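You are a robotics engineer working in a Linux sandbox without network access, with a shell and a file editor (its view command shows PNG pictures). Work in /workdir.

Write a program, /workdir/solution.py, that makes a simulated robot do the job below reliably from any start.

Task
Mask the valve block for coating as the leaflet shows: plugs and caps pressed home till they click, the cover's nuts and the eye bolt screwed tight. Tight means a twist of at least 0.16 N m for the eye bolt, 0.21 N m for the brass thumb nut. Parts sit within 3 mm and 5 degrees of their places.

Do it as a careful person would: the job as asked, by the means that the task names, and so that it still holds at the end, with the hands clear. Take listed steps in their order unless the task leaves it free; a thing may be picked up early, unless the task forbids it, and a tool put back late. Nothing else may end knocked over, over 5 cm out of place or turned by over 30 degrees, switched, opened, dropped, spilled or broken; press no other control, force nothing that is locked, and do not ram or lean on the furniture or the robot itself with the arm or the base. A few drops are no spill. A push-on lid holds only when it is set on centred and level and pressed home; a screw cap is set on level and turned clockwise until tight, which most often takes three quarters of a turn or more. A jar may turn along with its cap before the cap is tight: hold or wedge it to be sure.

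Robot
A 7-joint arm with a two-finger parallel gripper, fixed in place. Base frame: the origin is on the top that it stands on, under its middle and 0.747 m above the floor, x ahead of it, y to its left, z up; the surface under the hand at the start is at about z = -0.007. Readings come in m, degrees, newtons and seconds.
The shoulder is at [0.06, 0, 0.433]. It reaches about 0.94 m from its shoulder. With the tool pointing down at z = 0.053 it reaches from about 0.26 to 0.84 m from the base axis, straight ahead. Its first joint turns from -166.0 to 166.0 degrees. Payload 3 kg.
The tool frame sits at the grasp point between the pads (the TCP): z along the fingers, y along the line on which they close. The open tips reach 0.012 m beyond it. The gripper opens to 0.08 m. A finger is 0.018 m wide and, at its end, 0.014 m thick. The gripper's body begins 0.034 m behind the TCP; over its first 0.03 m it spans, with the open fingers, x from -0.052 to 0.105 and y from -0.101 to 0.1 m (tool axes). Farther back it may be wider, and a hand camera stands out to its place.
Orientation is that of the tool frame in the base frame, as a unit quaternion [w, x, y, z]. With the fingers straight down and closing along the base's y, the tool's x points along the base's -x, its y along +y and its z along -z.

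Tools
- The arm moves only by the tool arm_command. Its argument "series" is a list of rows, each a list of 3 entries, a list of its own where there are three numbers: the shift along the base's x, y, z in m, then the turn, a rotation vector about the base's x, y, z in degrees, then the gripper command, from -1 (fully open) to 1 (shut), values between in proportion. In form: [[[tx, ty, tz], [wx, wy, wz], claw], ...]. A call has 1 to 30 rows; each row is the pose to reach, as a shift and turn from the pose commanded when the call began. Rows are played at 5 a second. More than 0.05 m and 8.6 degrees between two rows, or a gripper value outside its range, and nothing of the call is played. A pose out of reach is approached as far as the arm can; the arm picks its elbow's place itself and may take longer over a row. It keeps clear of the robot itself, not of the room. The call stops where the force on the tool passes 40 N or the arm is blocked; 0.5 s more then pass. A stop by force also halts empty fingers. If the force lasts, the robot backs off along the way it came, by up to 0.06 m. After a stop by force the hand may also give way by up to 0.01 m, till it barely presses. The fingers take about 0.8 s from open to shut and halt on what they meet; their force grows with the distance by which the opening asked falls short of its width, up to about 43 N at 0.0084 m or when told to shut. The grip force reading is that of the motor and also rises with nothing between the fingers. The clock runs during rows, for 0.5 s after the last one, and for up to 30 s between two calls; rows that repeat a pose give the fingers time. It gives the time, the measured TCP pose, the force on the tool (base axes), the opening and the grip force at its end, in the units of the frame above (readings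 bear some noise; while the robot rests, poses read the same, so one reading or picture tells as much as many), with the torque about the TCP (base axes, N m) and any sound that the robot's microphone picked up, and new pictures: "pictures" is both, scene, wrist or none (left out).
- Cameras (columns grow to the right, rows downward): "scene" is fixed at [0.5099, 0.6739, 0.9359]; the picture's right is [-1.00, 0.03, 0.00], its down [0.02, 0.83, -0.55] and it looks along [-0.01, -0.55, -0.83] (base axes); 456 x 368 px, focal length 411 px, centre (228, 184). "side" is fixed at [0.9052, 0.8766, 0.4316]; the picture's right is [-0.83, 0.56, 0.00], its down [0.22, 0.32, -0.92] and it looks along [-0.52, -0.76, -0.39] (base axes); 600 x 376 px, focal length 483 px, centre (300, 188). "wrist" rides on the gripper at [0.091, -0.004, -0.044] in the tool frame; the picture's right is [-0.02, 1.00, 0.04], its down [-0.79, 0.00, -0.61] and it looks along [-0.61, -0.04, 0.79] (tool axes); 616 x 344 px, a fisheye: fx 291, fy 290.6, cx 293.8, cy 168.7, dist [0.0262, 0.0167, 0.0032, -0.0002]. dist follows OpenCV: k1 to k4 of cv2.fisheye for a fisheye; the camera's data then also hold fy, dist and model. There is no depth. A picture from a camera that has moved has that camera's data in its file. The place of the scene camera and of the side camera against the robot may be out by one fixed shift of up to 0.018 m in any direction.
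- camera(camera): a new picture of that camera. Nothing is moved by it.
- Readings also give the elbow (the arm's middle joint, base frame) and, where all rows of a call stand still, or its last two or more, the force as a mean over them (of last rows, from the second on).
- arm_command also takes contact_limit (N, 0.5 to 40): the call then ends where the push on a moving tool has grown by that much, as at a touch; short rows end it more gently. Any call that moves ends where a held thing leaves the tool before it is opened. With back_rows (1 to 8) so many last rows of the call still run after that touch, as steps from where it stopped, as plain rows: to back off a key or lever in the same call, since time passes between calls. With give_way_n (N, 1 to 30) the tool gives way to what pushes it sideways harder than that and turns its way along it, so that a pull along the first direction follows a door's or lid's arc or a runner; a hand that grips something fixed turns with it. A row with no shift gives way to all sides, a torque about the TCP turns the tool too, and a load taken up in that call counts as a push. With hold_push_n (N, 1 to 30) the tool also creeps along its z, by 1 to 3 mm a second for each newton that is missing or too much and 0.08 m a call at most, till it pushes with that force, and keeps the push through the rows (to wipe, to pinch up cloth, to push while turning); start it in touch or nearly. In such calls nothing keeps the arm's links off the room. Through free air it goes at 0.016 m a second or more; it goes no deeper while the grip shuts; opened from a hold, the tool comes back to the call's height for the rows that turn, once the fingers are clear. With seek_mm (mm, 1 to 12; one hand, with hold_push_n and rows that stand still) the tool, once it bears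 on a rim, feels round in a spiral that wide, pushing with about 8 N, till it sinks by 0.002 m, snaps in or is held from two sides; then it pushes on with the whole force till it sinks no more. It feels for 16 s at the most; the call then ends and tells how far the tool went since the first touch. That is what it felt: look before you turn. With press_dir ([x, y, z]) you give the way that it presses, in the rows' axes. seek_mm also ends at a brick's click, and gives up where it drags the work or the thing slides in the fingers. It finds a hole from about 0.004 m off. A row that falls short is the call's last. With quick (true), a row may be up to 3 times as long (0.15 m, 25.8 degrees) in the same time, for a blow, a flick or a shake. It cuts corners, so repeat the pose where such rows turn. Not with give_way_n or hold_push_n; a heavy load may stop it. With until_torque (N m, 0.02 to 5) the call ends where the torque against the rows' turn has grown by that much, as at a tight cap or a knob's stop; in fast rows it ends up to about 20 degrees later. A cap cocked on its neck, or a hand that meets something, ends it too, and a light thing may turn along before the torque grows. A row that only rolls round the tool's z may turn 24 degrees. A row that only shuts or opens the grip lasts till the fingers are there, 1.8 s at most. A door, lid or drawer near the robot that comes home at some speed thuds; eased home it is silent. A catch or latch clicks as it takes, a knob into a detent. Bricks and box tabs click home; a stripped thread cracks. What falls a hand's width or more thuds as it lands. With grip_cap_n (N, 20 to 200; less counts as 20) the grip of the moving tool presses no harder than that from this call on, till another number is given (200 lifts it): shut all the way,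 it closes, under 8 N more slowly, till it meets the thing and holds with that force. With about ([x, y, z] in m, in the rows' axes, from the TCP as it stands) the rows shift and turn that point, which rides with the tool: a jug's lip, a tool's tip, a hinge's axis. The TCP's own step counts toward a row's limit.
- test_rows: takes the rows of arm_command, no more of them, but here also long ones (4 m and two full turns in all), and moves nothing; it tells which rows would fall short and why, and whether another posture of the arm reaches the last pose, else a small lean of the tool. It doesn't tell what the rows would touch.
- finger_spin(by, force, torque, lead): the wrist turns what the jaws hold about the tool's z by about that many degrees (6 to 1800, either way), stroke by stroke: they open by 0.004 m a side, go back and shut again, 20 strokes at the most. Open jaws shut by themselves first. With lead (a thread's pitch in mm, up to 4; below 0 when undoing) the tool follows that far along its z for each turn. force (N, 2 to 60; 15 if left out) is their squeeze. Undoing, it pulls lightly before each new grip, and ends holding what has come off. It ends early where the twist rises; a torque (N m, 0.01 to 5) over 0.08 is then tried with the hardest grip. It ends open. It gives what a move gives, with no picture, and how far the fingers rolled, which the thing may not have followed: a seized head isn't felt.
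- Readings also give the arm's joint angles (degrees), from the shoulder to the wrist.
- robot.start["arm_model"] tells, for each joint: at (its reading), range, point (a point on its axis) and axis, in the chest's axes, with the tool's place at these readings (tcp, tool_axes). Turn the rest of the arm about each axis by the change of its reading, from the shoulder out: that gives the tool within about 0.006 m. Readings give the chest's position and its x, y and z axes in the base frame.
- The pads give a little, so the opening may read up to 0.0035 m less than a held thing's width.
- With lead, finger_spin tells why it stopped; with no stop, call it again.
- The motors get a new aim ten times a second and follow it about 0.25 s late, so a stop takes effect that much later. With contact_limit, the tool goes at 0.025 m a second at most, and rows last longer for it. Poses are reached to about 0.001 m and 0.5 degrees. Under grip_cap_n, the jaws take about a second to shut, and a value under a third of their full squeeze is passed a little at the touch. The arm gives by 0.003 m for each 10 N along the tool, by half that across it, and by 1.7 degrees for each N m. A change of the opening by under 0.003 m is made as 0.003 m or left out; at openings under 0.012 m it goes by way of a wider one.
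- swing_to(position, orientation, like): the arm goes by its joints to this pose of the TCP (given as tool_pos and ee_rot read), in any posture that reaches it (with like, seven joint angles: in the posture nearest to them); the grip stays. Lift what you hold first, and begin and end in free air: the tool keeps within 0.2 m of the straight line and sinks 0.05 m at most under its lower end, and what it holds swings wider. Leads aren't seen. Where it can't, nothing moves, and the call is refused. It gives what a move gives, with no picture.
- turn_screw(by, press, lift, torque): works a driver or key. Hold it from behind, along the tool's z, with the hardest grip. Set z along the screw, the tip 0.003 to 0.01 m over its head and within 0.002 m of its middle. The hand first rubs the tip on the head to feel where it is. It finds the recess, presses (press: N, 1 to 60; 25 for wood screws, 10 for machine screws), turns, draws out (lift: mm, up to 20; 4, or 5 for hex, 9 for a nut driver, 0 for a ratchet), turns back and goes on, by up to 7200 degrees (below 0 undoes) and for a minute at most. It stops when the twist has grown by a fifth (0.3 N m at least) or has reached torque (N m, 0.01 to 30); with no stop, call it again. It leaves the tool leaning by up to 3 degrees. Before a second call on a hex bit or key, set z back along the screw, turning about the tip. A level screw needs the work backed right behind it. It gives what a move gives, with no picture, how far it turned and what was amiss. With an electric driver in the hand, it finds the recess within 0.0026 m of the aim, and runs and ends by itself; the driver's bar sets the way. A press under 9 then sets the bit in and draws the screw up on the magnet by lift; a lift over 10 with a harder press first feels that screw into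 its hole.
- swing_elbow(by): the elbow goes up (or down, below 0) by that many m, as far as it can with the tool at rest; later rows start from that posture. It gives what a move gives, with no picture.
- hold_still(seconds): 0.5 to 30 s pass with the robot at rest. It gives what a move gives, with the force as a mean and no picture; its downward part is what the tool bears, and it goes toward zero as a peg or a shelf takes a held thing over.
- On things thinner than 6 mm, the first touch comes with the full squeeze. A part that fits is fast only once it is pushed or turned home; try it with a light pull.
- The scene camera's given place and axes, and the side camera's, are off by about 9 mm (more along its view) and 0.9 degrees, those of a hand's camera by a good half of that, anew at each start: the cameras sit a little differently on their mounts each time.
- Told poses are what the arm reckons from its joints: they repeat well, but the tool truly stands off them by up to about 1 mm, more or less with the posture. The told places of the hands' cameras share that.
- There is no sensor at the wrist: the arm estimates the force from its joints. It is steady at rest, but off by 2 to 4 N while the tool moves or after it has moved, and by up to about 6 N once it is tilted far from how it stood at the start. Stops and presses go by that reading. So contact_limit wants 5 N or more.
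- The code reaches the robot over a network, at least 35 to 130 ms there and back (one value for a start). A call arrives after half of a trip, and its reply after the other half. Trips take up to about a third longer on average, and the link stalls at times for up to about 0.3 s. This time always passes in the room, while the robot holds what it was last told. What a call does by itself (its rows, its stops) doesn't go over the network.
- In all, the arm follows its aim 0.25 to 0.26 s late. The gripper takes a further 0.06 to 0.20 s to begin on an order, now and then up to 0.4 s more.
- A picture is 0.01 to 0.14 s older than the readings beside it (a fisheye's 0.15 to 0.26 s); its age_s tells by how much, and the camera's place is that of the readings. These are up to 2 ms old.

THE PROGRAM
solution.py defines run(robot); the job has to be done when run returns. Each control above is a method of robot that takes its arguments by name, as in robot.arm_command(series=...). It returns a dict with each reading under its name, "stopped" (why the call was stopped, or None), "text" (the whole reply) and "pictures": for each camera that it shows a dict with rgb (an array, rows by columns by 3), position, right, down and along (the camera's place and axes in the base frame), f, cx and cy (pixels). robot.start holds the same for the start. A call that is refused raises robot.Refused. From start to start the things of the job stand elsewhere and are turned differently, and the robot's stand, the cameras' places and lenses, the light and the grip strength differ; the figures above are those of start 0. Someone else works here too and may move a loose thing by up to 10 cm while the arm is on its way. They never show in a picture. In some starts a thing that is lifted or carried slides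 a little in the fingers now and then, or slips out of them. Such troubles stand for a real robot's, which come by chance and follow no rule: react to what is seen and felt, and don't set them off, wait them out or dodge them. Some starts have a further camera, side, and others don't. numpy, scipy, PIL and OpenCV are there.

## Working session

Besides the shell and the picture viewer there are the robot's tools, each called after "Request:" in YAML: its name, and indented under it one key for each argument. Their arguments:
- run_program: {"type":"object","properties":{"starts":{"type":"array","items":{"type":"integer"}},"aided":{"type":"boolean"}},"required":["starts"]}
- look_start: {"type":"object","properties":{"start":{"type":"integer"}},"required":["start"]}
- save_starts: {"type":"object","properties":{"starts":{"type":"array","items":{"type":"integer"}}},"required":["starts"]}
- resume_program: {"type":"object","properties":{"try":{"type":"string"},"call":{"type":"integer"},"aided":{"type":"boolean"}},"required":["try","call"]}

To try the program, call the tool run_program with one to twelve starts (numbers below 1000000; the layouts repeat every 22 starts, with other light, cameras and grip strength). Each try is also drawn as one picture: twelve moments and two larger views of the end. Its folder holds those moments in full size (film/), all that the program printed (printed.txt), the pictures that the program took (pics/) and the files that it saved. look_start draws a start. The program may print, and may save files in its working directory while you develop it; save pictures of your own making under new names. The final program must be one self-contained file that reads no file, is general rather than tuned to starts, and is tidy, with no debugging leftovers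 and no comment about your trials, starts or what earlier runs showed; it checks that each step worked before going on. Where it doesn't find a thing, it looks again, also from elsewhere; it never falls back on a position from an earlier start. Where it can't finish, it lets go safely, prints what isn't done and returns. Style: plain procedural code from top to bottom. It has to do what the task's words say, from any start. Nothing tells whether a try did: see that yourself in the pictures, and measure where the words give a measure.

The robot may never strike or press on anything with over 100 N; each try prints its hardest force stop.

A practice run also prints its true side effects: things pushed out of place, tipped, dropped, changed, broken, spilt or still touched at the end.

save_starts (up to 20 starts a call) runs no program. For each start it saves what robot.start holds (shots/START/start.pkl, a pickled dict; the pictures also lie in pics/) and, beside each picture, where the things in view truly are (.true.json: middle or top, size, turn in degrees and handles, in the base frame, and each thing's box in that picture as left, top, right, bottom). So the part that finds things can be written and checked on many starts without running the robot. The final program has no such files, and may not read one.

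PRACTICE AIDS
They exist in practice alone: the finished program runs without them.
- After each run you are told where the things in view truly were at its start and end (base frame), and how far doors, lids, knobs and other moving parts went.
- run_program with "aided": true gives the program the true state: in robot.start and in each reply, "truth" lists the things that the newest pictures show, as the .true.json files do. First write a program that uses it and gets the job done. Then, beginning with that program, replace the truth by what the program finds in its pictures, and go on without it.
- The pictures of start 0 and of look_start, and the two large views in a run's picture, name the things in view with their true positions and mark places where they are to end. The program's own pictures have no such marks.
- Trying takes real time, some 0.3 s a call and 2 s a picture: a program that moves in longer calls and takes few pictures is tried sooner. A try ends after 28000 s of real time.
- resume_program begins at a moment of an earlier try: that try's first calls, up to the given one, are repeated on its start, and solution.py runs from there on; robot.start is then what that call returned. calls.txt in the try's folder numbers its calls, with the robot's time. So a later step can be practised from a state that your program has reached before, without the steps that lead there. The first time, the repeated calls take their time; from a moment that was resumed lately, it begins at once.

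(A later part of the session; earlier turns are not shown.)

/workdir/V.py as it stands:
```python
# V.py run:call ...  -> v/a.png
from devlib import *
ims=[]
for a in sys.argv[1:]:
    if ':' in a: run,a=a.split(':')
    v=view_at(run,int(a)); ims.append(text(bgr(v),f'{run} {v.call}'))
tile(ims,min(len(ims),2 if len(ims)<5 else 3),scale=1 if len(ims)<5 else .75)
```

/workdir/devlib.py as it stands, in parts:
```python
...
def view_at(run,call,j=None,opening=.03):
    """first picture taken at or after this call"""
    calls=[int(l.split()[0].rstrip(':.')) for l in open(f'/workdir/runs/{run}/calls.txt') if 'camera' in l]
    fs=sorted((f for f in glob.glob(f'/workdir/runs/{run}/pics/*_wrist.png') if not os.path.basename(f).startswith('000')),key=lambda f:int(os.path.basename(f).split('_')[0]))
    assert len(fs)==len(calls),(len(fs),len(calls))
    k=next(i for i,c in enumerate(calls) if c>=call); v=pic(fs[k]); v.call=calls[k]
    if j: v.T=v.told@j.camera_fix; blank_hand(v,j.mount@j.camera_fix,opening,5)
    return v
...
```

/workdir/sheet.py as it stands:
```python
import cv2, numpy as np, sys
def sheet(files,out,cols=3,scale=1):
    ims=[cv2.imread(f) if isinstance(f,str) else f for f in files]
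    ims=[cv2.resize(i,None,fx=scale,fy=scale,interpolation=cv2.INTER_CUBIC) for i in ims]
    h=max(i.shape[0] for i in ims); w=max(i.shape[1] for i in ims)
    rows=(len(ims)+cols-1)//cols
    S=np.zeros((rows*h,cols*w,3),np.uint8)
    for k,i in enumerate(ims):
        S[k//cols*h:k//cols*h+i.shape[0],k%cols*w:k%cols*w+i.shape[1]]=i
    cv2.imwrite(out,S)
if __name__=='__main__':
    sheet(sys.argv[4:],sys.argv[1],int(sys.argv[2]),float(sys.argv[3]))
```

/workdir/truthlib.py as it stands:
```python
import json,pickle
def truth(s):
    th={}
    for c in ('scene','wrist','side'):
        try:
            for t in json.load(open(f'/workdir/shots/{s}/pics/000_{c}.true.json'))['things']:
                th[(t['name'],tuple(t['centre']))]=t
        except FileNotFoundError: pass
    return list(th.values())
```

Request:
run_program:
  starts: [226,227,228,229,230,231,232,233,234,235]

```text
start 226: the program ran to its end; ended at 1753 s after 1085 calls; force stops 0; side effects: none; picture: runs/061_start226/film.png
truly, at the start (base frame, m): flange cover middle [0.25, 0.398, 0.004], turned 4.0 degrees; red masking plug middle [0.63, -0.409, 0.01], turned -100.0 degrees; red masking plug middle [0.841, -0.267, 0.01], turned -37.0 degrees; blue masking plug middle [0.455, -0.256, 0.007], turned 173.0 degrees; blue masking plug middle [0.684, -0.296, 0.007], turned 132.0 degrees; blue masking plug middle [0.591, -0.336, 0.007], turned -123.0 degrees; green masking plug middle [0.751, -0.122, 0.005], turned -30.0 degrees; green masking plug middle [0.599, -0.248, 0.005], turned 107.0 degrees; yellow stud cap middle [0.714, -0.394, 0.005], turned 57.0 degrees; yellow stud cap middle [0.413, -0.133, 0.005], turned 8.0 degrees; yellow stud cap middle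 [0.407, -0.079, 0.005], turned 83.0 degrees; yellow stud cap middle [0.47, -0.179, 0.005], turned -90.0 degrees; brass thumb nut middle [0.347, -0.042, 0.006], turned -80.0 degrees; brass thumb nut middle [0.868, -0.181, 0.006], turned -81.0 degrees; eye bolt middle [0.755, -0.354, 0.005], turned -93.0 degrees; valve block middle [0.499, 0.004, 0.031], turned -41.0 degrees
truly, at the end (base frame, m): flange cover middle [0.423, 0.063, 0.046], turned -40.0 degrees; red masking plug middle [0.53, -0.026, 0.04], turned -30.0 degrees; red masking plug middle [0.579, -0.067, 0.04], turned 58.0 degrees; blue masking plug middle [0.505, -0.005, 0.04], turned 69.0 degrees; blue masking plug middle [0.554, 0.003, 0.04], turned -21.0 degrees; blue masking plug middle [0.53, -0.075, 0.04], turned -42.0 degrees; green masking plug middle [0.554, -0.046, 0.04], turned -19.0 degrees; green masking plug middle [0.506, -0.054, 0.04], turned -36.0 degrees; yellow stud cap middle [0.604, -0.036, 0.048], turned -158.0 degrees; yellow stud cap middle [0.48, -0.035, 0.048], turned -87.0 degrees; yellow stud cap middle [0.53, 0.025, 0.048], turned -93.0 degrees; yellow stud cap middle [0.553, -0.097, 0.048], turned -87.0 degrees; brass thumb nut middle [0.401, 0.038, 0.061], turned 156.0 degrees; brass thumb nut middle [0.445, 0.09, 0.061], turned 36.0 degrees; eye bolt middle [0.476, 0.024, 0.049], turned 138.0 degrees; valve block middle [0.495, 0.003, 0.031], turned -40.0 degrees
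Trying again, since the cap is not to be seen between the fingers.

start 227: the program ran to its end; ended at 1686 s after 1060 calls; force stops 0; side effects: none; picture: runs/061_start227/film.png
truly, at the start (base frame, m): flange cover middle [0.141, 0.353, 0.003], turned -157.0 degrees; red masking plug middle [0.696, 0.142, 0.009], turned -110.0 degrees; red masking plug middle [0.809, 0.261, 0.009], turned -145.0 degrees; blue masking plug middle [0.556, 0.342, 0.006], turned 120.0 degrees; blue masking plug middle [0.756, 0.315, 0.006], turned -108.0 degrees; blue masking plug middle [0.579, 0.22, 0.006], turned -76.0 degrees; green masking plug middle [0.749, 0.373, 0.004], turned 82.0 degrees; green masking plug middle [0.468, 0.242, 0.004], turned -17.0 degrees; yellow stud cap middle [0.311, 0.231, 0.005], turned -89.0 degrees; yellow stud cap middle [0.358, 0.098, 0.005], turned -91.0 degrees; yellow stud cap middle [0.655, 0.437, 0.005], turned 45.0 degrees; yellow stud cap middle [0.383, 0.248, 0.005], turned -59.0 degrees; brass thumb nut middle [0.433, 0.176, 0.006], turned 82.0 degrees; brass thumb nut middle [0.19, 0.179, 0.006], turned -71.0 degrees; eye bolt middle [0.618, 0.156, 0.005], turned -178.0 degrees; plug holder middle [0.674, 0.274, 0.008], turned -25.0 degrees
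truly, at the end (base frame, m): flange cover middle [0.285, 0.402, 0.045], turned 167.0 degrees; red masking plug middle [0.482, 0.356, 0.04], turned -27.0 degrees; red masking plug middle [0.42, 0.37, 0.04], turned -12.0 degrees; blue masking plug middle [0.389, 0.377, 0.04], turned 119.0 degrees; blue masking plug middle [0.429, 0.407, 0.04], turned 5.0 degrees; blue masking plug middle [0.443, 0.326, 0.04], turned -39.0 degrees; green masking plug middle [0.451, 0.363, 0.04], turned -16.0 degrees; green masking plug middle [0.412, 0.334, 0.04], turned -10.0 degrees; yellow stud cap middle [0.38, 0.339, 0.047], turned -114.0 degrees; yellow stud cap middle [0.491, 0.394, 0.047], turned -146.0 degrees; yellow stud cap middle [0.473, 0.317, 0.047], turned 140.0 degrees; yellow stud cap middle [0.398, 0.416, 0.047], turned -74.0 degrees; brass thumb nut middle [0.278, 0.369, 0.06], turned -7.0 degrees; brass thumb nut middle [0.293, 0.434, 0.06], turned 167.0 degrees; eye bolt middle [0.35, 0.39, 0.048], turned 158.0 degrees; valve block middle [0.376, 0.38, 0.03], turned -13.0 degrees
Trying again, since the eye bolt no longer lies as it did.

start 228: the program ran to its end; ended at 1650 s after 1026 calls; force stops 1, the hardest at 40 N; side effects: none; picture: runs/061_start228/film.png
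truly, at the start (base frame, m): flange cover middle [0.03, 0.369, -0.002], turned -22.0 degrees; red masking plug middle [0.644, 0.083, 0.004], turned -4.0 degrees; red masking plug middle [0.58, -0.013, 0.004], turned 91.0 degrees; blue masking plug middle [0.735, 0.094, 0.0], turned -77.0 degrees; blue masking plug middle [0.795, 0.098, 0.0], turned -79.0 degrees; blue masking plug middle [0.776, 0.195, 0.0], turned 136.0 degrees; green masking plug middle [0.49, 0.082, -0.001], turned -58.0 degrees; green masking plug middle [0.356, 0.374, -0.001], turned -34.0 degrees; yellow stud cap middle [0.267, 0.133, -0.001], turned -128.0 degrees; yellow stud cap middle [0.421, 0.043, -0.001], turned 69.0 degrees; yellow stud cap middle [0.159, 0.201, -0.001], turned 153.0 degrees; yellow stud cap middle [0.263, 0.022, -0.001], turned 165.0 degrees; brass thumb nut middle [0.389, 0.014, 0.0], turned 143.0 degrees; brass thumb nut middle [0.421, 0.156, 0.0], turned -178.0 degrees; eye bolt middle [0.778, 0.039, -0.001], turned -64.0 degrees; plug holder middle [0.646, 0.169, 0.002], turned -15.0 degrees
truly, at the end (base frame, m): flange cover middle [0.297, 0.288, 0.039], turned -15.0 degrees; red masking plug middle [0.49, 0.236, 0.034], turned 92.0 degrees; red masking plug middle [0.429, 0.252, 0.034], turned 40.0 degrees; blue masking plug middle [0.399, 0.26, 0.034], turned -93.0 degrees; blue masking plug middle [0.439, 0.288, 0.034], turned 4.0 degrees; blue masking plug middle [0.45, 0.209, 0.034], turned 86.0 degrees; green masking plug middle [0.42, 0.217, 0.034], turned -3.0 degrees; green masking plug middle [0.46, 0.244, 0.034], turned 72.0 degrees; yellow stud cap middle [0.409, 0.298, 0.041], turned -87.0 degrees; yellow stud cap middle [0.389, 0.223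, 0.041], turned -41.0 degrees; yellow stud cap middle [0.48, 0.199, 0.041], turned -21.0 degrees; yellow stud cap middle [0.5, 0.274, 0.041], turned 173.0 degrees; brass thumb nut middle [0.305, 0.319, 0.054], turned 20.0 degrees; brass thumb nut middle [0.288, 0.255, 0.054], turned 1.0 degrees; eye bolt middle [0.36, 0.274, 0.042], turned 43.0 degrees; valve block middle [0.386, 0.264, 0.024], turned -15.0 degrees
Trying again, since the eye bolt no longer lies as it did.

start 229: the program ran to its end; ended at 2118 s after 1291 calls; force stops 0; side effects: none; picture: runs/061_start229/film.png
truly, at the start (base frame, m): flange cover middle [0.031, 0.327, 0.003], turned -58.0 degrees; red masking plug middle [0.351, 0.025, 0.009], turned 173.0 degrees; red masking plug middle [0.829, 0.062, 0.009], turned -55.0 degrees; blue masking plug middle [0.731, -0.007, 0.006], turned -92.0 degrees; blue masking plug middle [0.643, 0.242, 0.006], turned -43.0 degrees; blue masking plug middle [0.54, 0.022, 0.006], turned 58.0 degrees; green masking plug middle [0.641, -0.022, 0.004], turned -152.0 degrees; green masking plug middle [0.478, 0.091, 0.004], turned 141.0 degrees; yellow stud cap middle [0.27, 0.087, 0.004], turned -136.0 degrees; yellow stud cap middle [0.199, 0.199, 0.004], turned 88.0 degrees; yellow stud cap middle [0.553, -0.082, 0.004], turned -48.0 degrees; yellow stud cap middle [0.198, 0.299, 0.004], turned 22.0 degrees; brass thumb nut middle [0.85, 0.218, 0.005], turned -16.0 degrees; brass thumb nut middle [0.788, 0.027, 0.005], turned 41.0 degrees; eye bolt middle [0.609, 0.103, 0.004], turned -143.0 degrees; leaflet middle [0.371, 0.484, 0.13], turned -23.0 degrees
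truly, at the end (base frame, m): flange cover middle [0.276, 0.248, 0.045], turned -2.0 degrees; red masking plug middle [0.414, 0.243, 0.039], turned 24.0 degrees; red masking plug middle [0.478, 0.241, 0.039], turned -49.0 degrees; blue masking plug middle [0.445, 0.204, 0.039], turned 2.0 degrees; blue masking plug middle [0.382, 0.244, 0.039], turned 106.0 degrees; blue masking plug middle [0.416, 0.281, 0.039], turned -81.0 degrees; green masking plug middle [0.446, 0.242, 0.039], turned -143.0 degrees; green masking plug middle [0.413, 0.206, 0.039], turned 99.0 degrees; yellow stud cap middle [0.384, 0.284, 0.047], turned 19.0 degrees; yellow stud cap middle [0.477, 0.201, 0.047], turned 25.0 degrees; yellow stud cap middle [0.48, 0.28, 0.047], turned 35.0 degrees; yellow stud cap middle [0.381, 0.205, 0.047], turned -4.0 degrees; brass thumb nut middle [0.276, 0.282, 0.06], turned 94.0 degrees; brass thumb nut middle [0.274, 0.215, 0.06], turned 34.0 degrees; eye bolt middle [0.341, 0.25, 0.048], turned 136.0 degrees; valve block middle [0.369, 0.245, 0.03], turned -2.0 degrees
Trying again, since a swing ended short: the held thing left the tool; the commanded pose is now the measured one.
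Trying again, since a swing ended short: the held thing left the tool; the commanded pose is now the measured one.
Trying again, since a swing ended short: the held thing left the tool; the commanded pose is now the measured one.
Trying again, since a move ended short: stopped in row 8: the force on the tool changed by as much as was asked; the commanded pose now lies on the row's line, as far along as the tool got.
Trying again, since the cap no longer lies as it did.
Trying again, since the cap no longer lies as it did.
Trying again, since the cap no longer lies as it did.
Trying again, since the cap no longer lies as it did.
Trying again, since the cap no longer lies as it did.
Trying again, since the cap no longer lies as it did.
Trying again, since the hand could not rise: stopped in row 4: the held thing left the tool; the commanded pose is now the measured one.
Trying again, since the eye bolt no longer lies as it did.

start 230: the program ran to its end; ended at 2095 s after 1286 calls; force stops 0; side effects: none; picture: runs/061_start230/film.png
truly, at the start (base frame, m): flange cover middle [0.269, 0.604, 0.0], turned 22.0 degrees; red masking plug middle [0.32, -0.104, 0.006], turned 14.0 degrees; red masking plug middle [0.171, 0.131, 0.006], turned 147.0 degrees; blue masking plug middle [0.42, -0.032, 0.003], turned 96.0 degrees; blue masking plug middle [0.232, 0.314, 0.003], turned 73.0 degrees; blue masking plug middle [0.236, -0.104, 0.003], turned 29.0 degrees; green masking plug middle [0.188, 0.329, 0.001], turned -129.0 degrees; green masking plug middle [0.223, -0.032, 0.001], turned 27.0 degrees; yellow stud cap middle [0.252, 0.171, 0.001], turned -164.0 degrees; yellow stud cap middle [0.249, 0.414, 0.001], turned 166.0 degrees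; yellow stud cap middle [0.484, 0.54, 0.001], turned 175.0 degrees; yellow stud cap middle [0.176, 0.198, 0.001], turned 82.0 degrees; brass thumb nut middle [0.561, 0.591, 0.002], turned -155.0 degrees; brass thumb nut middle [0.163, -0.036, 0.002], turned -92.0 degrees; eye bolt middle [0.448, 0.057, 0.001], turned 166.0 degrees; valve block middle [0.412, 0.349, 0.027], turned -104.0 degrees
truly, at the end (base frame, m): flange cover middle [0.433, 0.44, 0.042], turned 76.0 degrees; red masking plug middle [0.386, 0.243, 0.036], turned -2.0 degrees; red masking plug middle [0.401, 0.305, 0.036], turned 5.0 degrees; blue masking plug middle [0.437, 0.296, 0.036], turned -69.0 degrees; blue masking plug middle [0.408, 0.336, 0.036], turned 21.0 degrees; blue masking plug middle [0.357, 0.283, 0.036], turned 118.0 degrees; green masking plug middle [0.393, 0.274, 0.036], turned -113.0 degrees; green masking plug middle [0.364, 0.314, 0.036], turned -74.0 degrees; yellow stud cap middle [0.37, 0.345, 0.044], turned -132.0 degrees; yellow stud cap middle [0.446, 0.327, 0.044], turned -171.0 degrees; yellow stud cap middle [0.348, 0.252, 0.044], turned -79.0 degrees; yellow stud cap middle [0.424, 0.234, 0.044], turned 53.0 degrees; brass thumb nut middle [0.399, 0.448, 0.057], turned -123.0 degrees; brass thumb nut middle [0.465, 0.433, 0.057], turned 6.0 degrees; eye bolt middle [0.421, 0.375, 0.044], turned 148.0 degrees; valve block middle [0.411, 0.349, 0.027], turned -103.0 degrees
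Trying again, since a move ended short: the hand is held back.
Trying again, since a move ended short: the hand is held back.
Trying again, since a move ended short: the hand is held back.
Trying again, since a move ended short: the hand is held back.

start 231: the program ran to its end; ended at 1679 s after 1030 calls; force stops 0; side effects: none; picture: runs/061_start231/film.png
truly, at the start (base frame, m): flange cover middle [-0.006, 0.559, 0.002], turned -80.0 degrees; red masking plug middle [0.495, 0.121, 0.008], turned -167.0 degrees; red masking plug middle [0.407, 0.068, 0.008], turned -111.0 degrees; blue masking plug middle [0.808, 0.205, 0.005], turned 39.0 degrees; blue masking plug middle [0.604, 0.21, 0.005], turned 26.0 degrees; blue masking plug middle [0.848, 0.018, 0.005], turned -44.0 degrees; green masking plug middle [0.66, 0.222, 0.003], turned 77.0 degrees; green masking plug middle [0.595, -0.011, 0.003], turned -34.0 degrees; yellow stud cap middle [0.847, 0.178, 0.004], turned 147.0 degrees; yellow stud cap middle [0.359, 0.117, 0.004], turned 0.0 degrees; yellow stud cap middle [0.414, 0.322, 0.004], turned -17.0 degrees; yellow stud cap middle [0.731, 0.338, 0.004], turned 9.0 degrees; brass thumb nut middle [0.596, 0.057, 0.005], turned 127.0 degrees; brass thumb nut middle [0.206, 0.279, 0.005], turned 19.0 degrees; eye bolt middle [0.74, -0.042, 0.004], turned 122.0 degrees; valve block middle [0.431, 0.232, 0.029], turned -12.0 degrees
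truly, at the end (base frame, m): flange cover middle [0.34, 0.251, 0.044], turned -12.0 degrees; red masking plug middle [0.535, 0.208, 0.038], turned -52.0 degrees; red masking plug middle [0.474, 0.222, 0.038], turned 47.0 degrees; blue masking plug middle [0.497, 0.179, 0.038], turned -114.0 degrees; blue masking plug middle [0.443, 0.228, 0.038], turned 81.0 degrees; blue masking plug middle [0.481, 0.258, 0.038], turned 7.0 degrees; green masking plug middle [0.504, 0.215, 0.038], turned 90.0 degrees; green masking plug middle [0.466, 0.185, 0.038], turned -2.0 degrees; yellow stud cap middle [0.527, 0.17, 0.046], turned -83.0 degrees; yellow stud cap middle [0.451, 0.266, 0.046], turned -68.0 degrees; yellow stud cap middle [0.435, 0.19, 0.046], turned -155.0 degrees; yellow stud cap middle [0.543, 0.246, 0.046], turned -19.0 degrees; brass thumb nut middle [0.333, 0.218, 0.058], turned 64.0 degrees; brass thumb nut middle [0.347, 0.283, 0.058], turned -94.0 degrees; eye bolt middle [0.404, 0.241, 0.046], turned 153.0 degrees; valve block middle [0.43, 0.231, 0.029], turned -12.0 degrees

start 232: the program ran to its end; ended at 1990 s after 1139 calls; force stops 0; side effects: none; picture: runs/061_start232/film.png
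truly, at the start (base frame, m): flange cover middle [0.847, 0.283, 0.004], turned -26.0 degrees; red masking plug middle [0.512, 0.27, 0.01], turned 68.0 degrees; red masking plug middle [0.268, 0.106, 0.01], turned 165.0 degrees; blue masking plug middle [0.596, 0.351, 0.006], turned 16.0 degrees; blue masking plug middle [0.417, 0.351, 0.006], turned -179.0 degrees; blue masking plug middle [0.51, 0.372, 0.006], turned 171.0 degrees; green masking plug middle [0.206, 0.142, 0.005], turned 59.0 degrees; green masking plug middle [0.215, 0.327, 0.005], turned -175.0 degrees; yellow stud cap middle [0.606, 0.249, 0.005], turned 139.0 degrees; yellow stud cap middle [0.132, 0.314, 0.005], turned -166.0 degrees; yellow stud cap middle [0.857, 0.062, 0.005], turned -3.0 degrees; yellow stud cap middle [0.31, 0.348, 0.005], turned 41.0 degrees; brass thumb nut middle [0.394, 0.443, 0.006], turned -142.0 degrees; brass thumb nut middle [0.218, 0.507, 0.006], turned -119.0 degrees; eye bolt middle [0.341, 0.145, 0.005], turned -128.0 degrees; valve block middle [0.547, 0.127, 0.031], turned 154.0 degrees
truly, at the end (base frame, m): flange cover middle [0.629, 0.082, 0.046], turned -27.0 degrees; red masking plug middle [0.505, 0.145, 0.041], turned 76.0 degrees; red masking plug middle [0.448, 0.174, 0.041], turned 6.0 degrees; blue masking plug middle [0.488, 0.112, 0.041], turned 52.0 degrees; blue masking plug middle [0.494, 0.193, 0.041], turned 15.0 degrees; blue masking plug middle [0.534, 0.131, 0.041], turned 45.0 degrees; green masking plug middle [0.477, 0.16, 0.041], turned 138.0 degrees; green masking plug middle [0.522, 0.179, 0.041], turned 16.0 degrees; yellow stud cap middle [0.516, 0.096, 0.048], turned -165.0 degrees; yellow stud cap middle [0.466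, 0.21, 0.048], turned 34.0 degrees; yellow stud cap middle [0.43, 0.139, 0.048], turned -18.0 degrees; yellow stud cap middle [0.552, 0.166, 0.048], turned 179.0 degrees; brass thumb nut middle [0.615, 0.052, 0.061], turned 78.0 degrees; brass thumb nut middle [0.645, 0.113, 0.061], turned 73.0 degrees; eye bolt middle [0.569, 0.109, 0.049], turned -50.0 degrees; valve block middle [0.546, 0.125, 0.031], turned 153.0 degrees
Trying again, since the fingers get no hold to turn the eye bolt.

start 233: the program ran to its end; ended at 1854 s after 1090 calls; force stops 2, the hardest at 40 N; side effects: none; picture: runs/061_start233/film.png
truly, at the start (base frame, m): flange cover middle [0.62, 0.447, 0.004], turned -50.0 degrees; red masking plug middle [0.068, 0.486, 0.01], turned 170.0 degrees; red masking plug middle [0.224, 0.498, 0.01], turned -166.0 degrees; blue masking plug middle [-0.01, 0.429, 0.006], turned 87.0 degrees; blue masking plug middle [-0.01, 0.255, 0.006], turned -111.0 degrees; blue masking plug middle [0.343, 0.466, 0.006], turned -164.0 degrees; green masking plug middle [0.12, 0.415, 0.005], turned -58.0 degrees; green masking plug middle [0.084, 0.385, 0.005], turned 171.0 degrees; yellow stud cap middle [0.749, 0.351, 0.005], turned 114.0 degrees; yellow stud cap middle [0.679, 0.267, 0.005], turned 35.0 degrees; yellow stud cap middle [0.273, 0.384, 0.005], turned -94.0 degrees; yellow stud cap middle [0.46, 0.405, 0.005], turned -149.0 degrees; brass thumb nut middle [0.041, 0.384, 0.006], turned -144.0 degrees; brass thumb nut middle [0.288, 0.434, 0.006], turned -60.0 degrees; eye bolt middle [0.189, 0.189, 0.005], turned 119.0 degrees; leaflet middle [0.531, 0.026, 0.135], turned 171.0 degrees
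truly, at the end (base frame, m): flange cover middle [0.513, 0.256, 0.046], turned 0.0 degrees; red masking plug middle [0.373, 0.257, 0.04], turned 58.0 degrees; red masking plug middle [0.309, 0.258, 0.04], turned 64.0 degrees; blue masking plug middle [0.341, 0.295, 0.04], turned 41.0 degrees; blue masking plug middle [0.373, 0.219, 0.04], turned 99.0 degrees; blue masking plug middle [0.405, 0.257, 0.04], turned 79.0 degrees; green masking plug middle [0.341, 0.257, 0.04], turned -176.0 degrees; green masking plug middle [0.374, 0.295, 0.04], turned 41.0 degrees; yellow stud cap middle [0.309, 0.297, 0.048], turned -13.0 degrees; yellow stud cap middle [0.308, 0.218, 0.048], turned 33.0 degrees; yellow stud cap middle [0.406, 0.296, 0.048], turned -27.0 degrees; yellow stud cap middle [0.405, 0.217, 0.048], turned 106.0 degrees; brass thumb nut middle [0.513, 0.29, 0.061], turned 70.0 degrees; brass thumb nut middle [0.513, 0.221, 0.061], turned 176.0 degrees; eye bolt middle [0.447, 0.252, 0.049], turned 29.0 degrees; valve block middle [0.419, 0.256, 0.031], turned 179.0 degrees
Trying again, since a swing ended short: the held thing left the tool; the commanded pose is now the measured one.

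start 234: the program ran to its end; ended at 1406 s after 904 calls; force stops 0; side effects: none; picture: runs/061_start234/film.png
truly, at the start (base frame, m): flange cover middle [0.343, -0.11, 0.006], turned 65.0 degrees; red masking plug middle [0.814, -0.065, 0.012], turned 58.0 degrees; red masking plug middle [0.766, -0.044, 0.012], turned 96.0 degrees; blue masking plug middle [0.354, 0.142, 0.008], turned -20.0 degrees; blue masking plug middle [0.805, 0.216, 0.008], turned 112.0 degrees; blue masking plug middle [0.889, 0.109, 0.008], turned 119.0 degrees; green masking plug middle [0.62, 0.086, 0.007], turned -42.0 degrees; green masking plug middle [0.481, 0.112, 0.007], turned -50.0 degrees; yellow stud cap middle [0.3, 0.175, 0.007], turned 171.0 degrees; yellow stud cap middle [0.429, 0.127, 0.007], turned 165.0 degrees; yellow stud cap middle [0.523, 0.012, 0.007], turned 127.0 degrees; yellow stud cap middle [0.884, 0.047, 0.007], turned -5.0 degrees; brass thumb nut middle [0.572, 0.013, 0.008], turned 161.0 degrees; brass thumb nut middle [0.387, 0.383, 0.008], turned -91.0 degrees; eye bolt middle [0.721, 0.257, 0.007], turned -99.0 degrees
truly, at the end (base frame, m): flange cover middle [0.343, -0.11, 0.006], turned 65.0 degrees; red masking plug middle [0.612, 0.196, 0.046], turned -118.0 degrees; red masking plug middle [0.543, 0.211, 0.046], turned 47.0 degrees; blue masking plug middle [0.508, 0.219, 0.046], turned 89.0 degrees; blue masking plug middle [0.568, 0.163, 0.046], turned -109.0 degrees; blue masking plug middle [0.552, 0.252, 0.046], turned 13.0 degrees; green masking plug middle [0.577, 0.204, 0.046], turned -91.0 degrees; green masking plug middle [0.534, 0.171, 0.046], turned -91.0 degrees; yellow stud cap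 middle [0.621, 0.239, 0.054], turned -100.0 degrees; yellow stud cap middle [0.518, 0.262, 0.054], turned -44.0 degrees; yellow stud cap middle [0.499, 0.176, 0.054], turned -54.0 degrees; yellow stud cap middle [0.939, 0.023, 0.007], turned 86.0 degrees; brass thumb nut middle [0.572, 0.013, 0.008], turned 161.0 degrees; brass thumb nut middle [0.387, 0.383, 0.008], turned -91.0 degrees; eye bolt middle [0.721, 0.257, 0.007], turned -99.0 degrees; valve block middle [0.494, 0.222, 0.036], turned -12.0 degrees
Trying again, since a swing ended short: the held thing left the tool; the commanded pose is now the measured one.
Trying again, since the block cannot be slid to a better place.
Trying again, since the block cannot be slid to a better place.
Trying again, since the block cannot be slid to a better place.
Trying again, since the block cannot be slid to a better place.
Trying again, since the block cannot be slid to a better place.
Trying again, since the block cannot be slid to a better place.
Trying again, since the block cannot be slid to a better place.
Trying again, since the block cannot be slid to a better place.
Trying again, since the block cannot be slid to a better place.
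Trying again, since the block cannot be slid to a better place.
Trying again, since the block cannot be slid to a better place.
Trying again, since the block cannot be slid to a better place.
Trying again, since the block cannot be slid to a better place.
Trying again, since the block cannot be slid to a better place.
Stopped, since no try with a cap has worked. Not fitted: cap, cover, nut, nut, eye bolt.

start 235: the simulator could not run this start; take another
```

```bash
cd /workdir; cat > t50.py <<'EOF'
import glob,json,sys,numpy as np
run=sys.argv[1]
for f in sorted(glob.glob(f'runs/{run}/pics/*_wrist.json'),key=lambda f:int(f.split('/')[-1].split('_')[0])):
    n=int(f.split('/')[-1].split('_')[0])
    if not int(sys.argv[2])<=n<=int(sys.argv[3]): continue
    d=json.load(open(f)); p=np.array(d['position']); a=np.array(d['along'])
    print(n,(p-a*p[2]/a[2])[:2].round(2),round(p[2],2),end=' | ')
EOF
ls runs/061_start229/pics | head -4; python3 t50.py 061_start229 400 950
```

```text
000_scene.json
000_scene.png
000_side.json
000_side.png
407 [0.45 0.2 ] 0.16 | 416 [0.39 0.29] 0.26 | 419 [0.49 0.12] 0.17 | 422 [0.48 0.09] 0.12 | 426 [0.5  0.07] 0.1 | 437 [0.42 0.08] 0.17 | 441 [0.41 0.06] 0.09 | 446 [0.34 0.08] 0.15 | 462 [0.42 0.2 ] 0.16 | 470 [0.39 0.29] 0.26 | 473 [0.65 0.01] 0.17 | 477 [ 0.65 -0.03] 0.09 | 481 [ 0.67 -0.04] 0.1 | 489 [0.56 0.06] 0.31 | 492 [0.4  0.29] 0.26 | 495 [0.59 0.06] 0.17 | 498 [0.57 0.03] 0.08 | 505 [0.58 0.09] 0.15 | 523 [0.45 0.24] 0.16 | 529 [0.39 0.29] 0.26 | 532 [0.44 0.28] 0.21 | 536 [0.4  0.22] 0.14 | 540 [0.45 0.24] 0.15 | 553 [0.45 0.24] 0.16 | 563 [0.39 0.29] 0.26 | 566 [0.26 0.08] 0.17 | 571 [0.28 0.09] 0.09 | 576 [0.29 0.11] 0.08 | 587 [0.42 0.1 ] 0.17 | 591 [0.41 0.06] 0.09 | 595 [0.43 0.06] 0.05 | 608 [0.49 0.03] 0.18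 | 612 [0.51 0.01] 0.1 | 616 [0.53 0.02] 0.1 | 624 [0.39 0.28] 0.15 | 628 [0.41 0.29] 0.11 | 635 [0.39 0.28] 0.16 | 643 [0.39 0.29] 0.26 | 646 [0.21 0.23] 0.17 | 650 [0.22 0.17] 0.11 | 655 [0.23 0.2 ] 0.08 | 661 [0.39 0.29] 0.26 | 664 [0.22 0.32] 0.17 | 668 [0.21 0.3 ] 0.09 | 673 [0.23 0.31] 0.1 | 686 [0.43 0.09] 0.17 | 690 [0.42 0.07] 0.09 | 694 [0.43 0.08] 0.05 | 708 [0.49 0.03] 0.18 | 712 [0.51 0.01] 0.1 | 716 [0.53 0.02] 0.11 | 724 [0.39 0.21] 0.15 | 728 [0.41 0.21] 0.11 | 735 [0.38 0.2 ] 0.16 | 746 [0.39 0.29] 0.26 | 749 [ 0.57 -0.06] 0.17 | 752 [ 0.55 -0.09] 0.12 | 757 [ 0.53 -0.06] 0.05 | 769 [ 0.5 -0. ] 0.18 | 773 [ 0.53 -0.01] 0.1 | 777 [ 0.55 -0.01] 0.1 | 786 [0.49 0.29] 0.15 | 790 [0.5 0.3] 0.11 | 797 [0.48 0.28] 0.16 | 808 [0.39 0.29] 0.26 | 811 [0.78 0.05] 0.17 | 814 [0.78 0.03] 0.09 | 818 [0.82 0.21] 0.17 | 822 [0.84 0.22] 0.09 | 827 [0.21 0.22] 0.17 | 831 [0.22 0.17] 0.11 | 837 [0.23 0.2 ] 0.08 | 842 [0.39 0.29] 0.26 | 845 [0.21 0.22] 0.17 | 849 [0.22 0.19] 0.13 | 855 [0.23 0.2 ] 0.08 | 859 [0.39 0.29] 0.26 | 862 [0.21 0.23] 0.17 | 866 [0.22 0.19] 0.13 | 872 [0.23 0.2 ] 0.08 | 876 [0.39 0.29] 0.26 | 879 [0.63 0.16] 0.17 | 883 [0.19 0.19] 0.17 | 887 [0.22 0.19] 0.13 | 893 [0.23 0.2 ] 0.08 | 897 [0.39 0.29] 0.26 | 900 [0.21 0.23] 0.17 | 904 [0.22 0.19] 0.13 | 910 [0.23 0.2 ] 0.08 | 916 [0.39 0.29] 0.26 | 919 [0.21 0.23] 0.17 | 923 [0.22 0.19] 0.13 | 929 [0.23 0.19] 0.08 | 942 [0.41 0.1 ] 0.17 | 946 [0.41 0.06] 0.09 | 950 [0.43 0.06] 0.05 | 
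```

```bash
cd /workdir && python3 V.py 061_start229:655 837 855 872 910 929
```

```text
(no output)
```

View /workdir/v/a.png

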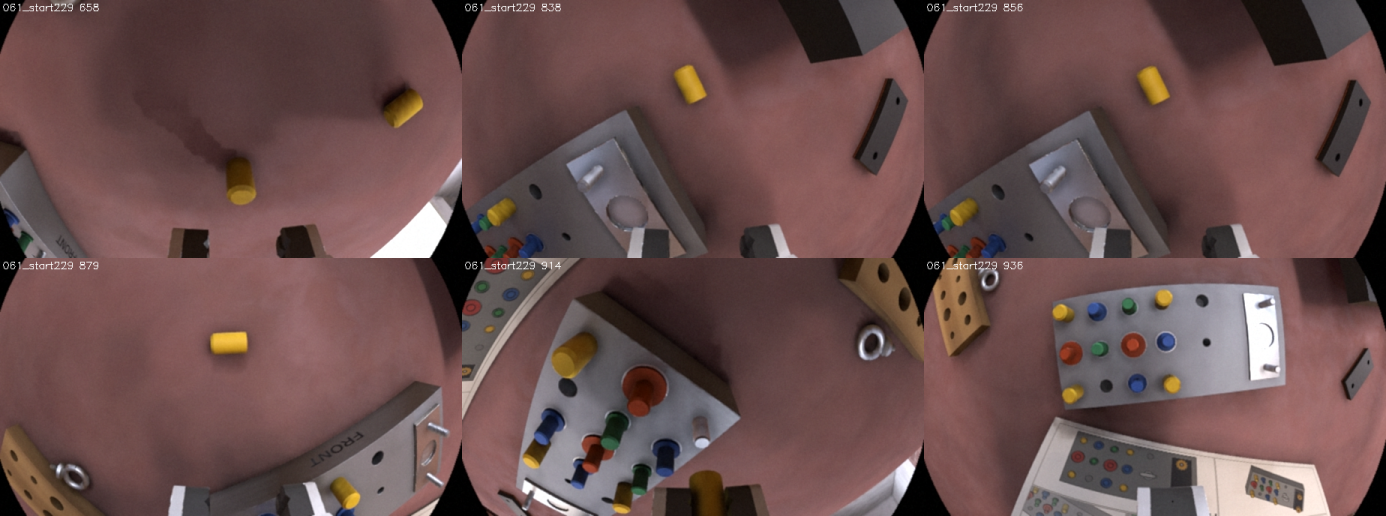

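```bash
cd /workdir && grep -n "def view_at" -A8 devlib.py; ls runs/061_start229/pics | grep png | tr '\n' ' ' | sed 's/_wrist.png//g' | cut -c1-1200; python3 - <<'EOF'
import cv2,numpy as np
ims=[cv2.imread(f'/workdir/runs/061_start229/pics/{n}_wrist.png') for n in (655,837,910,929)]
print([None if i is None else i.shape for i in ims])
if all(i is not None for i in ims): cv2.imwrite('/workdir/v/a.png',np.vstack([np.hstack(ims[:2]),np.hstack(ims[2:])]))
EOF
```

```text
51:def view_at(run,call,j=None,opening=.03):
52-    """first picture taken at or after this call"""
53-    calls=[int(l.split()[0].rstrip(':.')) for l in open(f'/workdir/runs/{run}/calls.txt') if 'camera' in l]
54-    fs=sorted((f for f in glob.glob(f'/workdir/runs/{run}/pics/*_wrist.png') if not os.path.basename(f).startswith('000')),key=lambda f:int(os.path.basename(f).split('_')[0]))
55-    assert len(fs)==len(calls),(len(fs),len(calls))
56-    k=next(i for i,c in enumerate(calls) if c>=call); v=pic(fs[k]); v.call=calls[k]
57-    if j: v.T=v.told@j.camera_fix; blank_hand(v,j.mount@j.camera_fix,opening,5)
58-    return v
59-def tile(ims,n,out='v/a.png',scale=1):
000_scene.png 000_side.png 000 003 007 010 014 017 022 026 030 033 037 040 044 047 051 054 058 064 075 079 083 088 096 1000 1003 1008 1022 1025 1028 1032 1045 1117 1121 1124 1129 1144 114 1220 1223 1226 1230 1237 1240 1243 1246 124 1250 1260 1264 1269 127 1285 1289 1292 1296 132 137 150 154 160 169 172 175 180 184 197 201 207 226 234 238 241 245 260 264 271 288 297 301 304 308 321 326 332 349 358 361 364 368 381 385 391 407 416 419 422 426 437 441 446 462 470 473 477 481 489 492 495 498 505 523 529 532 536 540 553 563 566 571 576 587 591 595 608 612 616 624 628 635 643 646 650 655 661 664 668 673 686 690 694 708 712 716 724 728 735 746 749 752 757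 769 773 777 786 790 797 808 811 814 818 822 827 831 837 842 845 849 855 859 862 866 872 876 879 883 887 893 897 900 904 910 916 919 923 929 942 946 950 963 967 971 978 982 989 
[(344, 616, 3), (344, 616, 3), (344, 616, 3), (344, 616, 3)]
```

View /workdir/v/a.png

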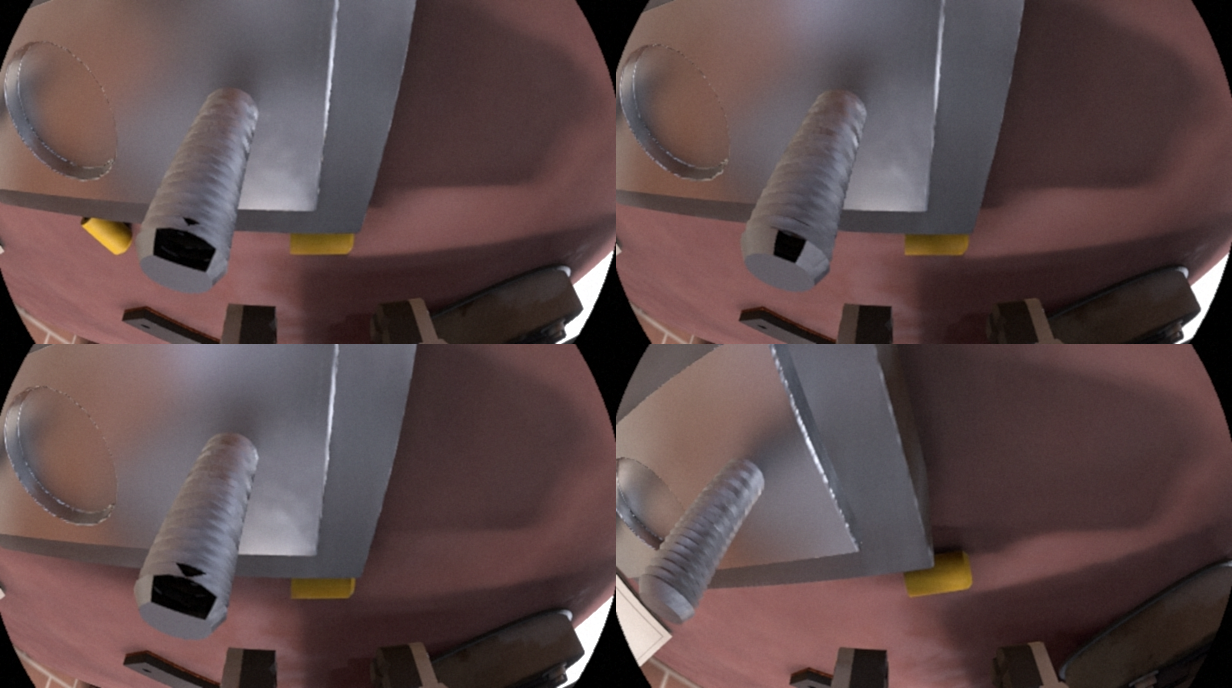

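```bash
cd /workdir && cat src/i_fit.py; grep -n "def block_body" -A8 src/*.py | cut -d- -f3-; grep -n "def obstacles" -A16 src/*.py | cut -d- -f3-; grep -n "def box_distance" -A8 src/*.py | cut -d- -f3-
```

```text
# ---------------------------------------------------------------- a part's pose from its outline

def close_up(view, middle, reach, half=110):
    """The part of a view around a point, as a camera without distortion would take it."""
    sight = middle - view.T[:3, 3]
    crop = Record(T=pose(turn_onto(view.T[:3, 2], sight) @ view.T[:3, :3], view.T[:3, 3]), fisheye=None,
                  focal=np.full(2, half * length(sight) / reach), centre=np.full(2, half - 0.5))
    pixels = np.stack(np.meshgrid(np.arange(2 * half), np.arange(2 * half)), -1)
    source = project(view, view.T[:3, 3] + rays(crop, pixels))
    crop.rgb, crop.log = sample(view.rgb, source), sample(view.log, source)
    crop.free = sample(view.free, source) > 0.99
    return crop


def part_crop(job, view, kind, middle):
    """A close-up with a vote for each pixel: 1 where it shows such a part, -1 where it does not,
    and 0 where it is hidden or may show a neighbour of the same colour."""
    colour = KINDS[kind].colour
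    crop = close_up(view, middle, {'cover': 0.085, 'eye bolt': 0.045}.get(kind, 0.033))
    grey_on_grey = kind == 'eye bolt' and on_block(job, middle)
    for solid in [job.holder] if grey_on_grey else [job.holder, block_body(job)]:
        sides = np.trunc(np.clip(to_local(solid.T, [middle, view.T[:3, 3]]) / solid.half, -1, 1))
        if sides[0].any() and (colour == 'grey' or not np.any(sides[0] * sides[1] > 0)):
            crop.free &= ~hidden_by(crop, [solid], 2)
    crop.free &= ~covered_by(job, crop, [part for part in job.parts if is_fitted(job, part) and part.kind != 'cover'])
    others = hidden_by(crop, [solid for part in job.parts if KINDS[part.kind].colour == colour != 'grey'
                              and 0.025 < length(part.at - middle) < 0.15 for solid in part_boxes(job, part)], 1)
    share, clear = np.zeros(crop.free.shape), crop.free & ~others
    if grey_on_grey:
        crop.free = bare_top(job, crop, [*job.filled, *sight_holes(job, view, 0.002, job.block)[0]])
        share = shiny_patches(job, crop, crop.free)
    elif clear.mean() > 0.1:
        share = grey_share(job, crop, kind) if colour == 'grey' else coloured_share(job, crop, colour, clear)
    crop.votes = np.float32(np.clip((share - 0.42) * 6, -1, ~others) * crop.free)
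    return crop


def coloured_share(job, crop, colour, clear):
    """How much of a colour each pixel has, measured against the strongest of it among the clear pixels."""
    hue, bench = hue_of(crop.log), job.hues['bench']
    own = job.hues[colour] - bench
    shares = [colour_share(job, hue, colour, bench), (hue - bench) @ own / (own @ own)]
    return np.min([share / np.clip(np.percentile(share[clear], 97), 0.8, 2.5) for share in shares], 0)


def grey_share(job, crop, kind):
    """How much each pixel differs from the ground around it, towards grey or, for metal, in light."""
    hue, light = hue_of(crop.log), crop.log.mean(-1)
    ground = np.median(hue[crop.free], 0)
    share = colour_share(job, hue, 'grey', ground)
    share /= np.clip(np.percentile(share[crop.free], 97 if kind == 'eye bolt' else 92), 0.6, 2)
    if kind == 'eye bolt':
        share += 0.5 * np.clip(light - np.median(light[crop.free]), -1, 0.6)
    return share


def silhouette(crop, pieces, T):
    local = to_local(crop.T, to_base(T, np.vstack(pieces)))
    pixels = np.round(16 * (crop.centre + crop.focal * local[:, :2] / local[:, 2:])).astype(np.int32)
    mask = np.zeros(crop.free.shape, np.uint8)
    for corners in np.split(pixels, np.cumsum([len(piece) for piece in pieces])[:-1]):
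        cv2.fillConvexPoly(mask, cv2.convexHull(corners), 1, shift=4)
    return mask


def overlap(crops, pieces, T):
    """How well the outline at a pose agrees with the votes, from 0 to 1."""
    common, joint = 0, 1.0
    for crop in crops:
        mask = silhouette(crop, pieces, T)
        yes, no = np.array(cv2.mean(crop.split_votes, mask)[:2]) * cv2.countNonZero(mask)
        common, joint = common + yes, joint + crop.all_for + no
    return common / joint


def keep_patch(crop, middle):
    """Drops the votes for all but the large patch nearest to a point; gives that patch's middle pixel."""
    _, labels, stats, middles = cv2.connectedComponentsWithStats(np.uint8(grown(crop.votes > 0, 3)))
    away = length(middles - project(crop, middle))
    best = np.argmax(np.r_[0.1, stats[1:, 4] / (1 + (away[1:] / 40) ** 2)])
    crop.votes[(labels != best) & (crop.votes > 0)] = 0
    crop.split_votes = np.dstack([np.maximum(crop.votes, 0), np.maximum(-crop.votes, 0)])
    crop.all_for = crop.split_votes[..., 0].sum()
    return middles[best]


def resting_pose(job, kind, x, y, yaw, tilt, floor):
    """The pose of a part that rests on a floor with its middle over x, y."""
    R = turn('z', yaw) @ turn('x', tilt)
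    middle = R[:, 2] * height_of(job, kind) / 2
    return pose(R, (x - middle[0], y - middle[1], floor - (np.vstack(shape(job, kind)) @ R[2]).min()))


def middle_of(job, kind, T):
    return to_base(T, UP * height_of(job, kind) / 2)


def fit_standing(job, crops, seat):
    """The overlap and the pose of a part that stands in a seat. The eye bolt also shows its turn,
    and it has play where it is parked."""
    def placed(x, y, yaw):
        return seat_pose(job, seat) @ pose(turn('z', yaw), np.clip((x, y, 0), -play, play))

    play = 0.003 if seat is PARKING else 0
    showing = [np.maximum(piece, [-1, -1, -job.size * seat.at[2]]) for piece in shape(job, seat.kind)]
    yaws = range(0, 180, 30 if seat.kind == 'eye bolt' else 180)
    found, score = max((polish(lambda p: overlap(crops, showing, placed(*p)), [0, 0, yaw], [0.001, 0.001, 8], 40)
                        for yaw in yaws), key=lambda fit: fit[1])
    return score + 0.04, placed(*found)


def fit_resting(job, views, kind, near):
    """The ways in which a part may rest near a point, or stand in an open seat: a list of (overlap, pose)."""
    pieces, floor = shape(job, kind), floor_under(job, near)
    crops = [part_crop(job, view, kind, near) for view in views]
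    pixels = [keep_patch(crop, near) for crop in crops]
    seen = on_level(crops[0], pixels[0], floor + 0.009)
    starts = []
    for tilt in KINDS[kind].tilts:
        span = 180 if kind == 'cover' else 360 if tilt % 180 else 1
        turns = []
        for yaw in range(0, span, 10):
            T = resting_pose(job, kind, seen[0], seen[1], yaw, tilt, floor)
            rows, columns = np.nonzero(silhouette(crops[0], pieces, T))
            if len(rows):
                x, y, _ = 2 * seen - on_level(crops[0], [columns.mean(), rows.mean()], seen[2])
                turns.append((overlap(crops, pieces, resting_pose(job, kind, x, y, yaw, tilt, floor)), x, y, yaw, tilt))
        turns.sort(reverse=True)
        starts += turns[:1] + [other for other in turns if abs(wrapped(other[3] - turns[0][3])) > 120][:1]
    fits = []
    for _, x, y, yaw, tilt in sorted(starts, reverse=True)[:4]:
        found, score = polish(lambda p: overlap(crops, pieces, resting_pose(job, kind, *p, tilt, floor)),
                              [x, y, yaw], [0.001, 0.001, 5], 90)
        fits.append((score, resting_pose(job, kind, *found, tilt, floor)))
    fits += [fit_standing(job, crops, seat) for seat in job.seats + [PARKING]
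             if seat.kind == kind and length((seat_pose(job, seat)[:3, 3] - near)[:2]) < 0.015]
    return fits or [(0, pose(at=near))]


def outline_match(crop, mask):
    """The share of a mask's outline along which a close-up shows an edge."""
    my, mx = np.gradient(blurred(np.float32(mask), 1))
    rim = (np.hypot(mx, my) > 0.2) & crop.free
    nx, ny = unit(np.c_[mx[rim], my[rim]]).T[..., None]
    gy, gx = (slope[rim] for slope in np.gradient(blurred(crop.log, 1.5), axis=(0, 1)))
    across, along = length(gx * nx + gy * ny) ** 2, length(gx * ny - gy * nx) ** 2
    return np.sum(across / (across + 3 * along + 0.03 ** 2)) / (len(across) + 10)


def refit(job, view, kind, placed, steps):
    """The best overlap and its three values p, for a part that is at about placed(p = 0).
    The overlap is None where most of the part is hidden."""
    middle, pieces = middle_of(job, kind, placed(np.zeros(3))), shape(job, kind)
    crop = part_crop(job, view, kind, middle)
    expected = silhouette(crop, pieces, placed(np.zeros(3))) > 0
    if np.mean(crop.free[expected]) < 0.5 or not in_sight(view.T[:3, 3], middle, [padded(STAND[0], 0.003)]):
        return None, np.zeros(3)
    crop.votes = np.minimum(crop.votes, grown(expected, 20))
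    keep_patch(crop, middle)
    found, score = polish(lambda p: overlap([crop], pieces, placed(p)), np.zeros(3), steps, 90)
    return score, found


src/f_block.py:132:def block_body(job):
    return box(job.block, job.size * BLOCK * [-0.5, -0.5, -1], job.size * BLOCK * [0.5, 0.5, 0])


def block_fittings(job):
    """Boxes around the studs and the flange."""
    corners = [((x - radius, y - radius, 0), (x + radius, y + radius, top)) for _, x, y, radius, top in STUDS]
    return [box(job.block, *job.size * np.array(pair)) for pair in corners + [FLANGE]]

src/d_space.py:33:def obstacles(job, without=None):
    """All boxes that the hand has to keep clear of."""
    if job.leaflet is None:
        return furniture(job)
    parts = [solid for part in job.parts if part is not without and part is not job.held
             for solid in part_boxes(job, part)]
    return furniture(job) + block_fittings(job) + parts


def hand_clearance(job, T, opening, solids):
    """How far the hand stays from the boxes, and all but its fingers from the bench and the walls."""
    fingers = to_base(T, finger_skin(opening))
    body = to_base(T, HAND_SKIN)
    least = min(WIDE_OPEN, body[:, 2].min() - job.bench, wall_distance(job, body[::7]).min())
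    for points, reach, spare in ((fingers, 0.04 + opening / 2, 0), (body, 0.13, 0.001)):
        middle, lowest = points.mean(0), points[:, 2].min()
        for solid in solids + [COLUMN]:
src/a_head.py:108:def box_distance(solid, points):
    d = np.abs(to_local(solid.T, points)) - solid.half
    return length(np.maximum(d, 0)) + np.minimum(d.max(-1), 0)


def box_skin(solid, step):
    """Points on the faces of a box, at most `step` apart."""
    ticks = [np.linspace(-1, 1, int(np.ceil(2 * h / step)) + 1) for h in solid.half]
    grid = np.stack(np.meshgrid(*ticks), -1).reshape(-1, 3)
```

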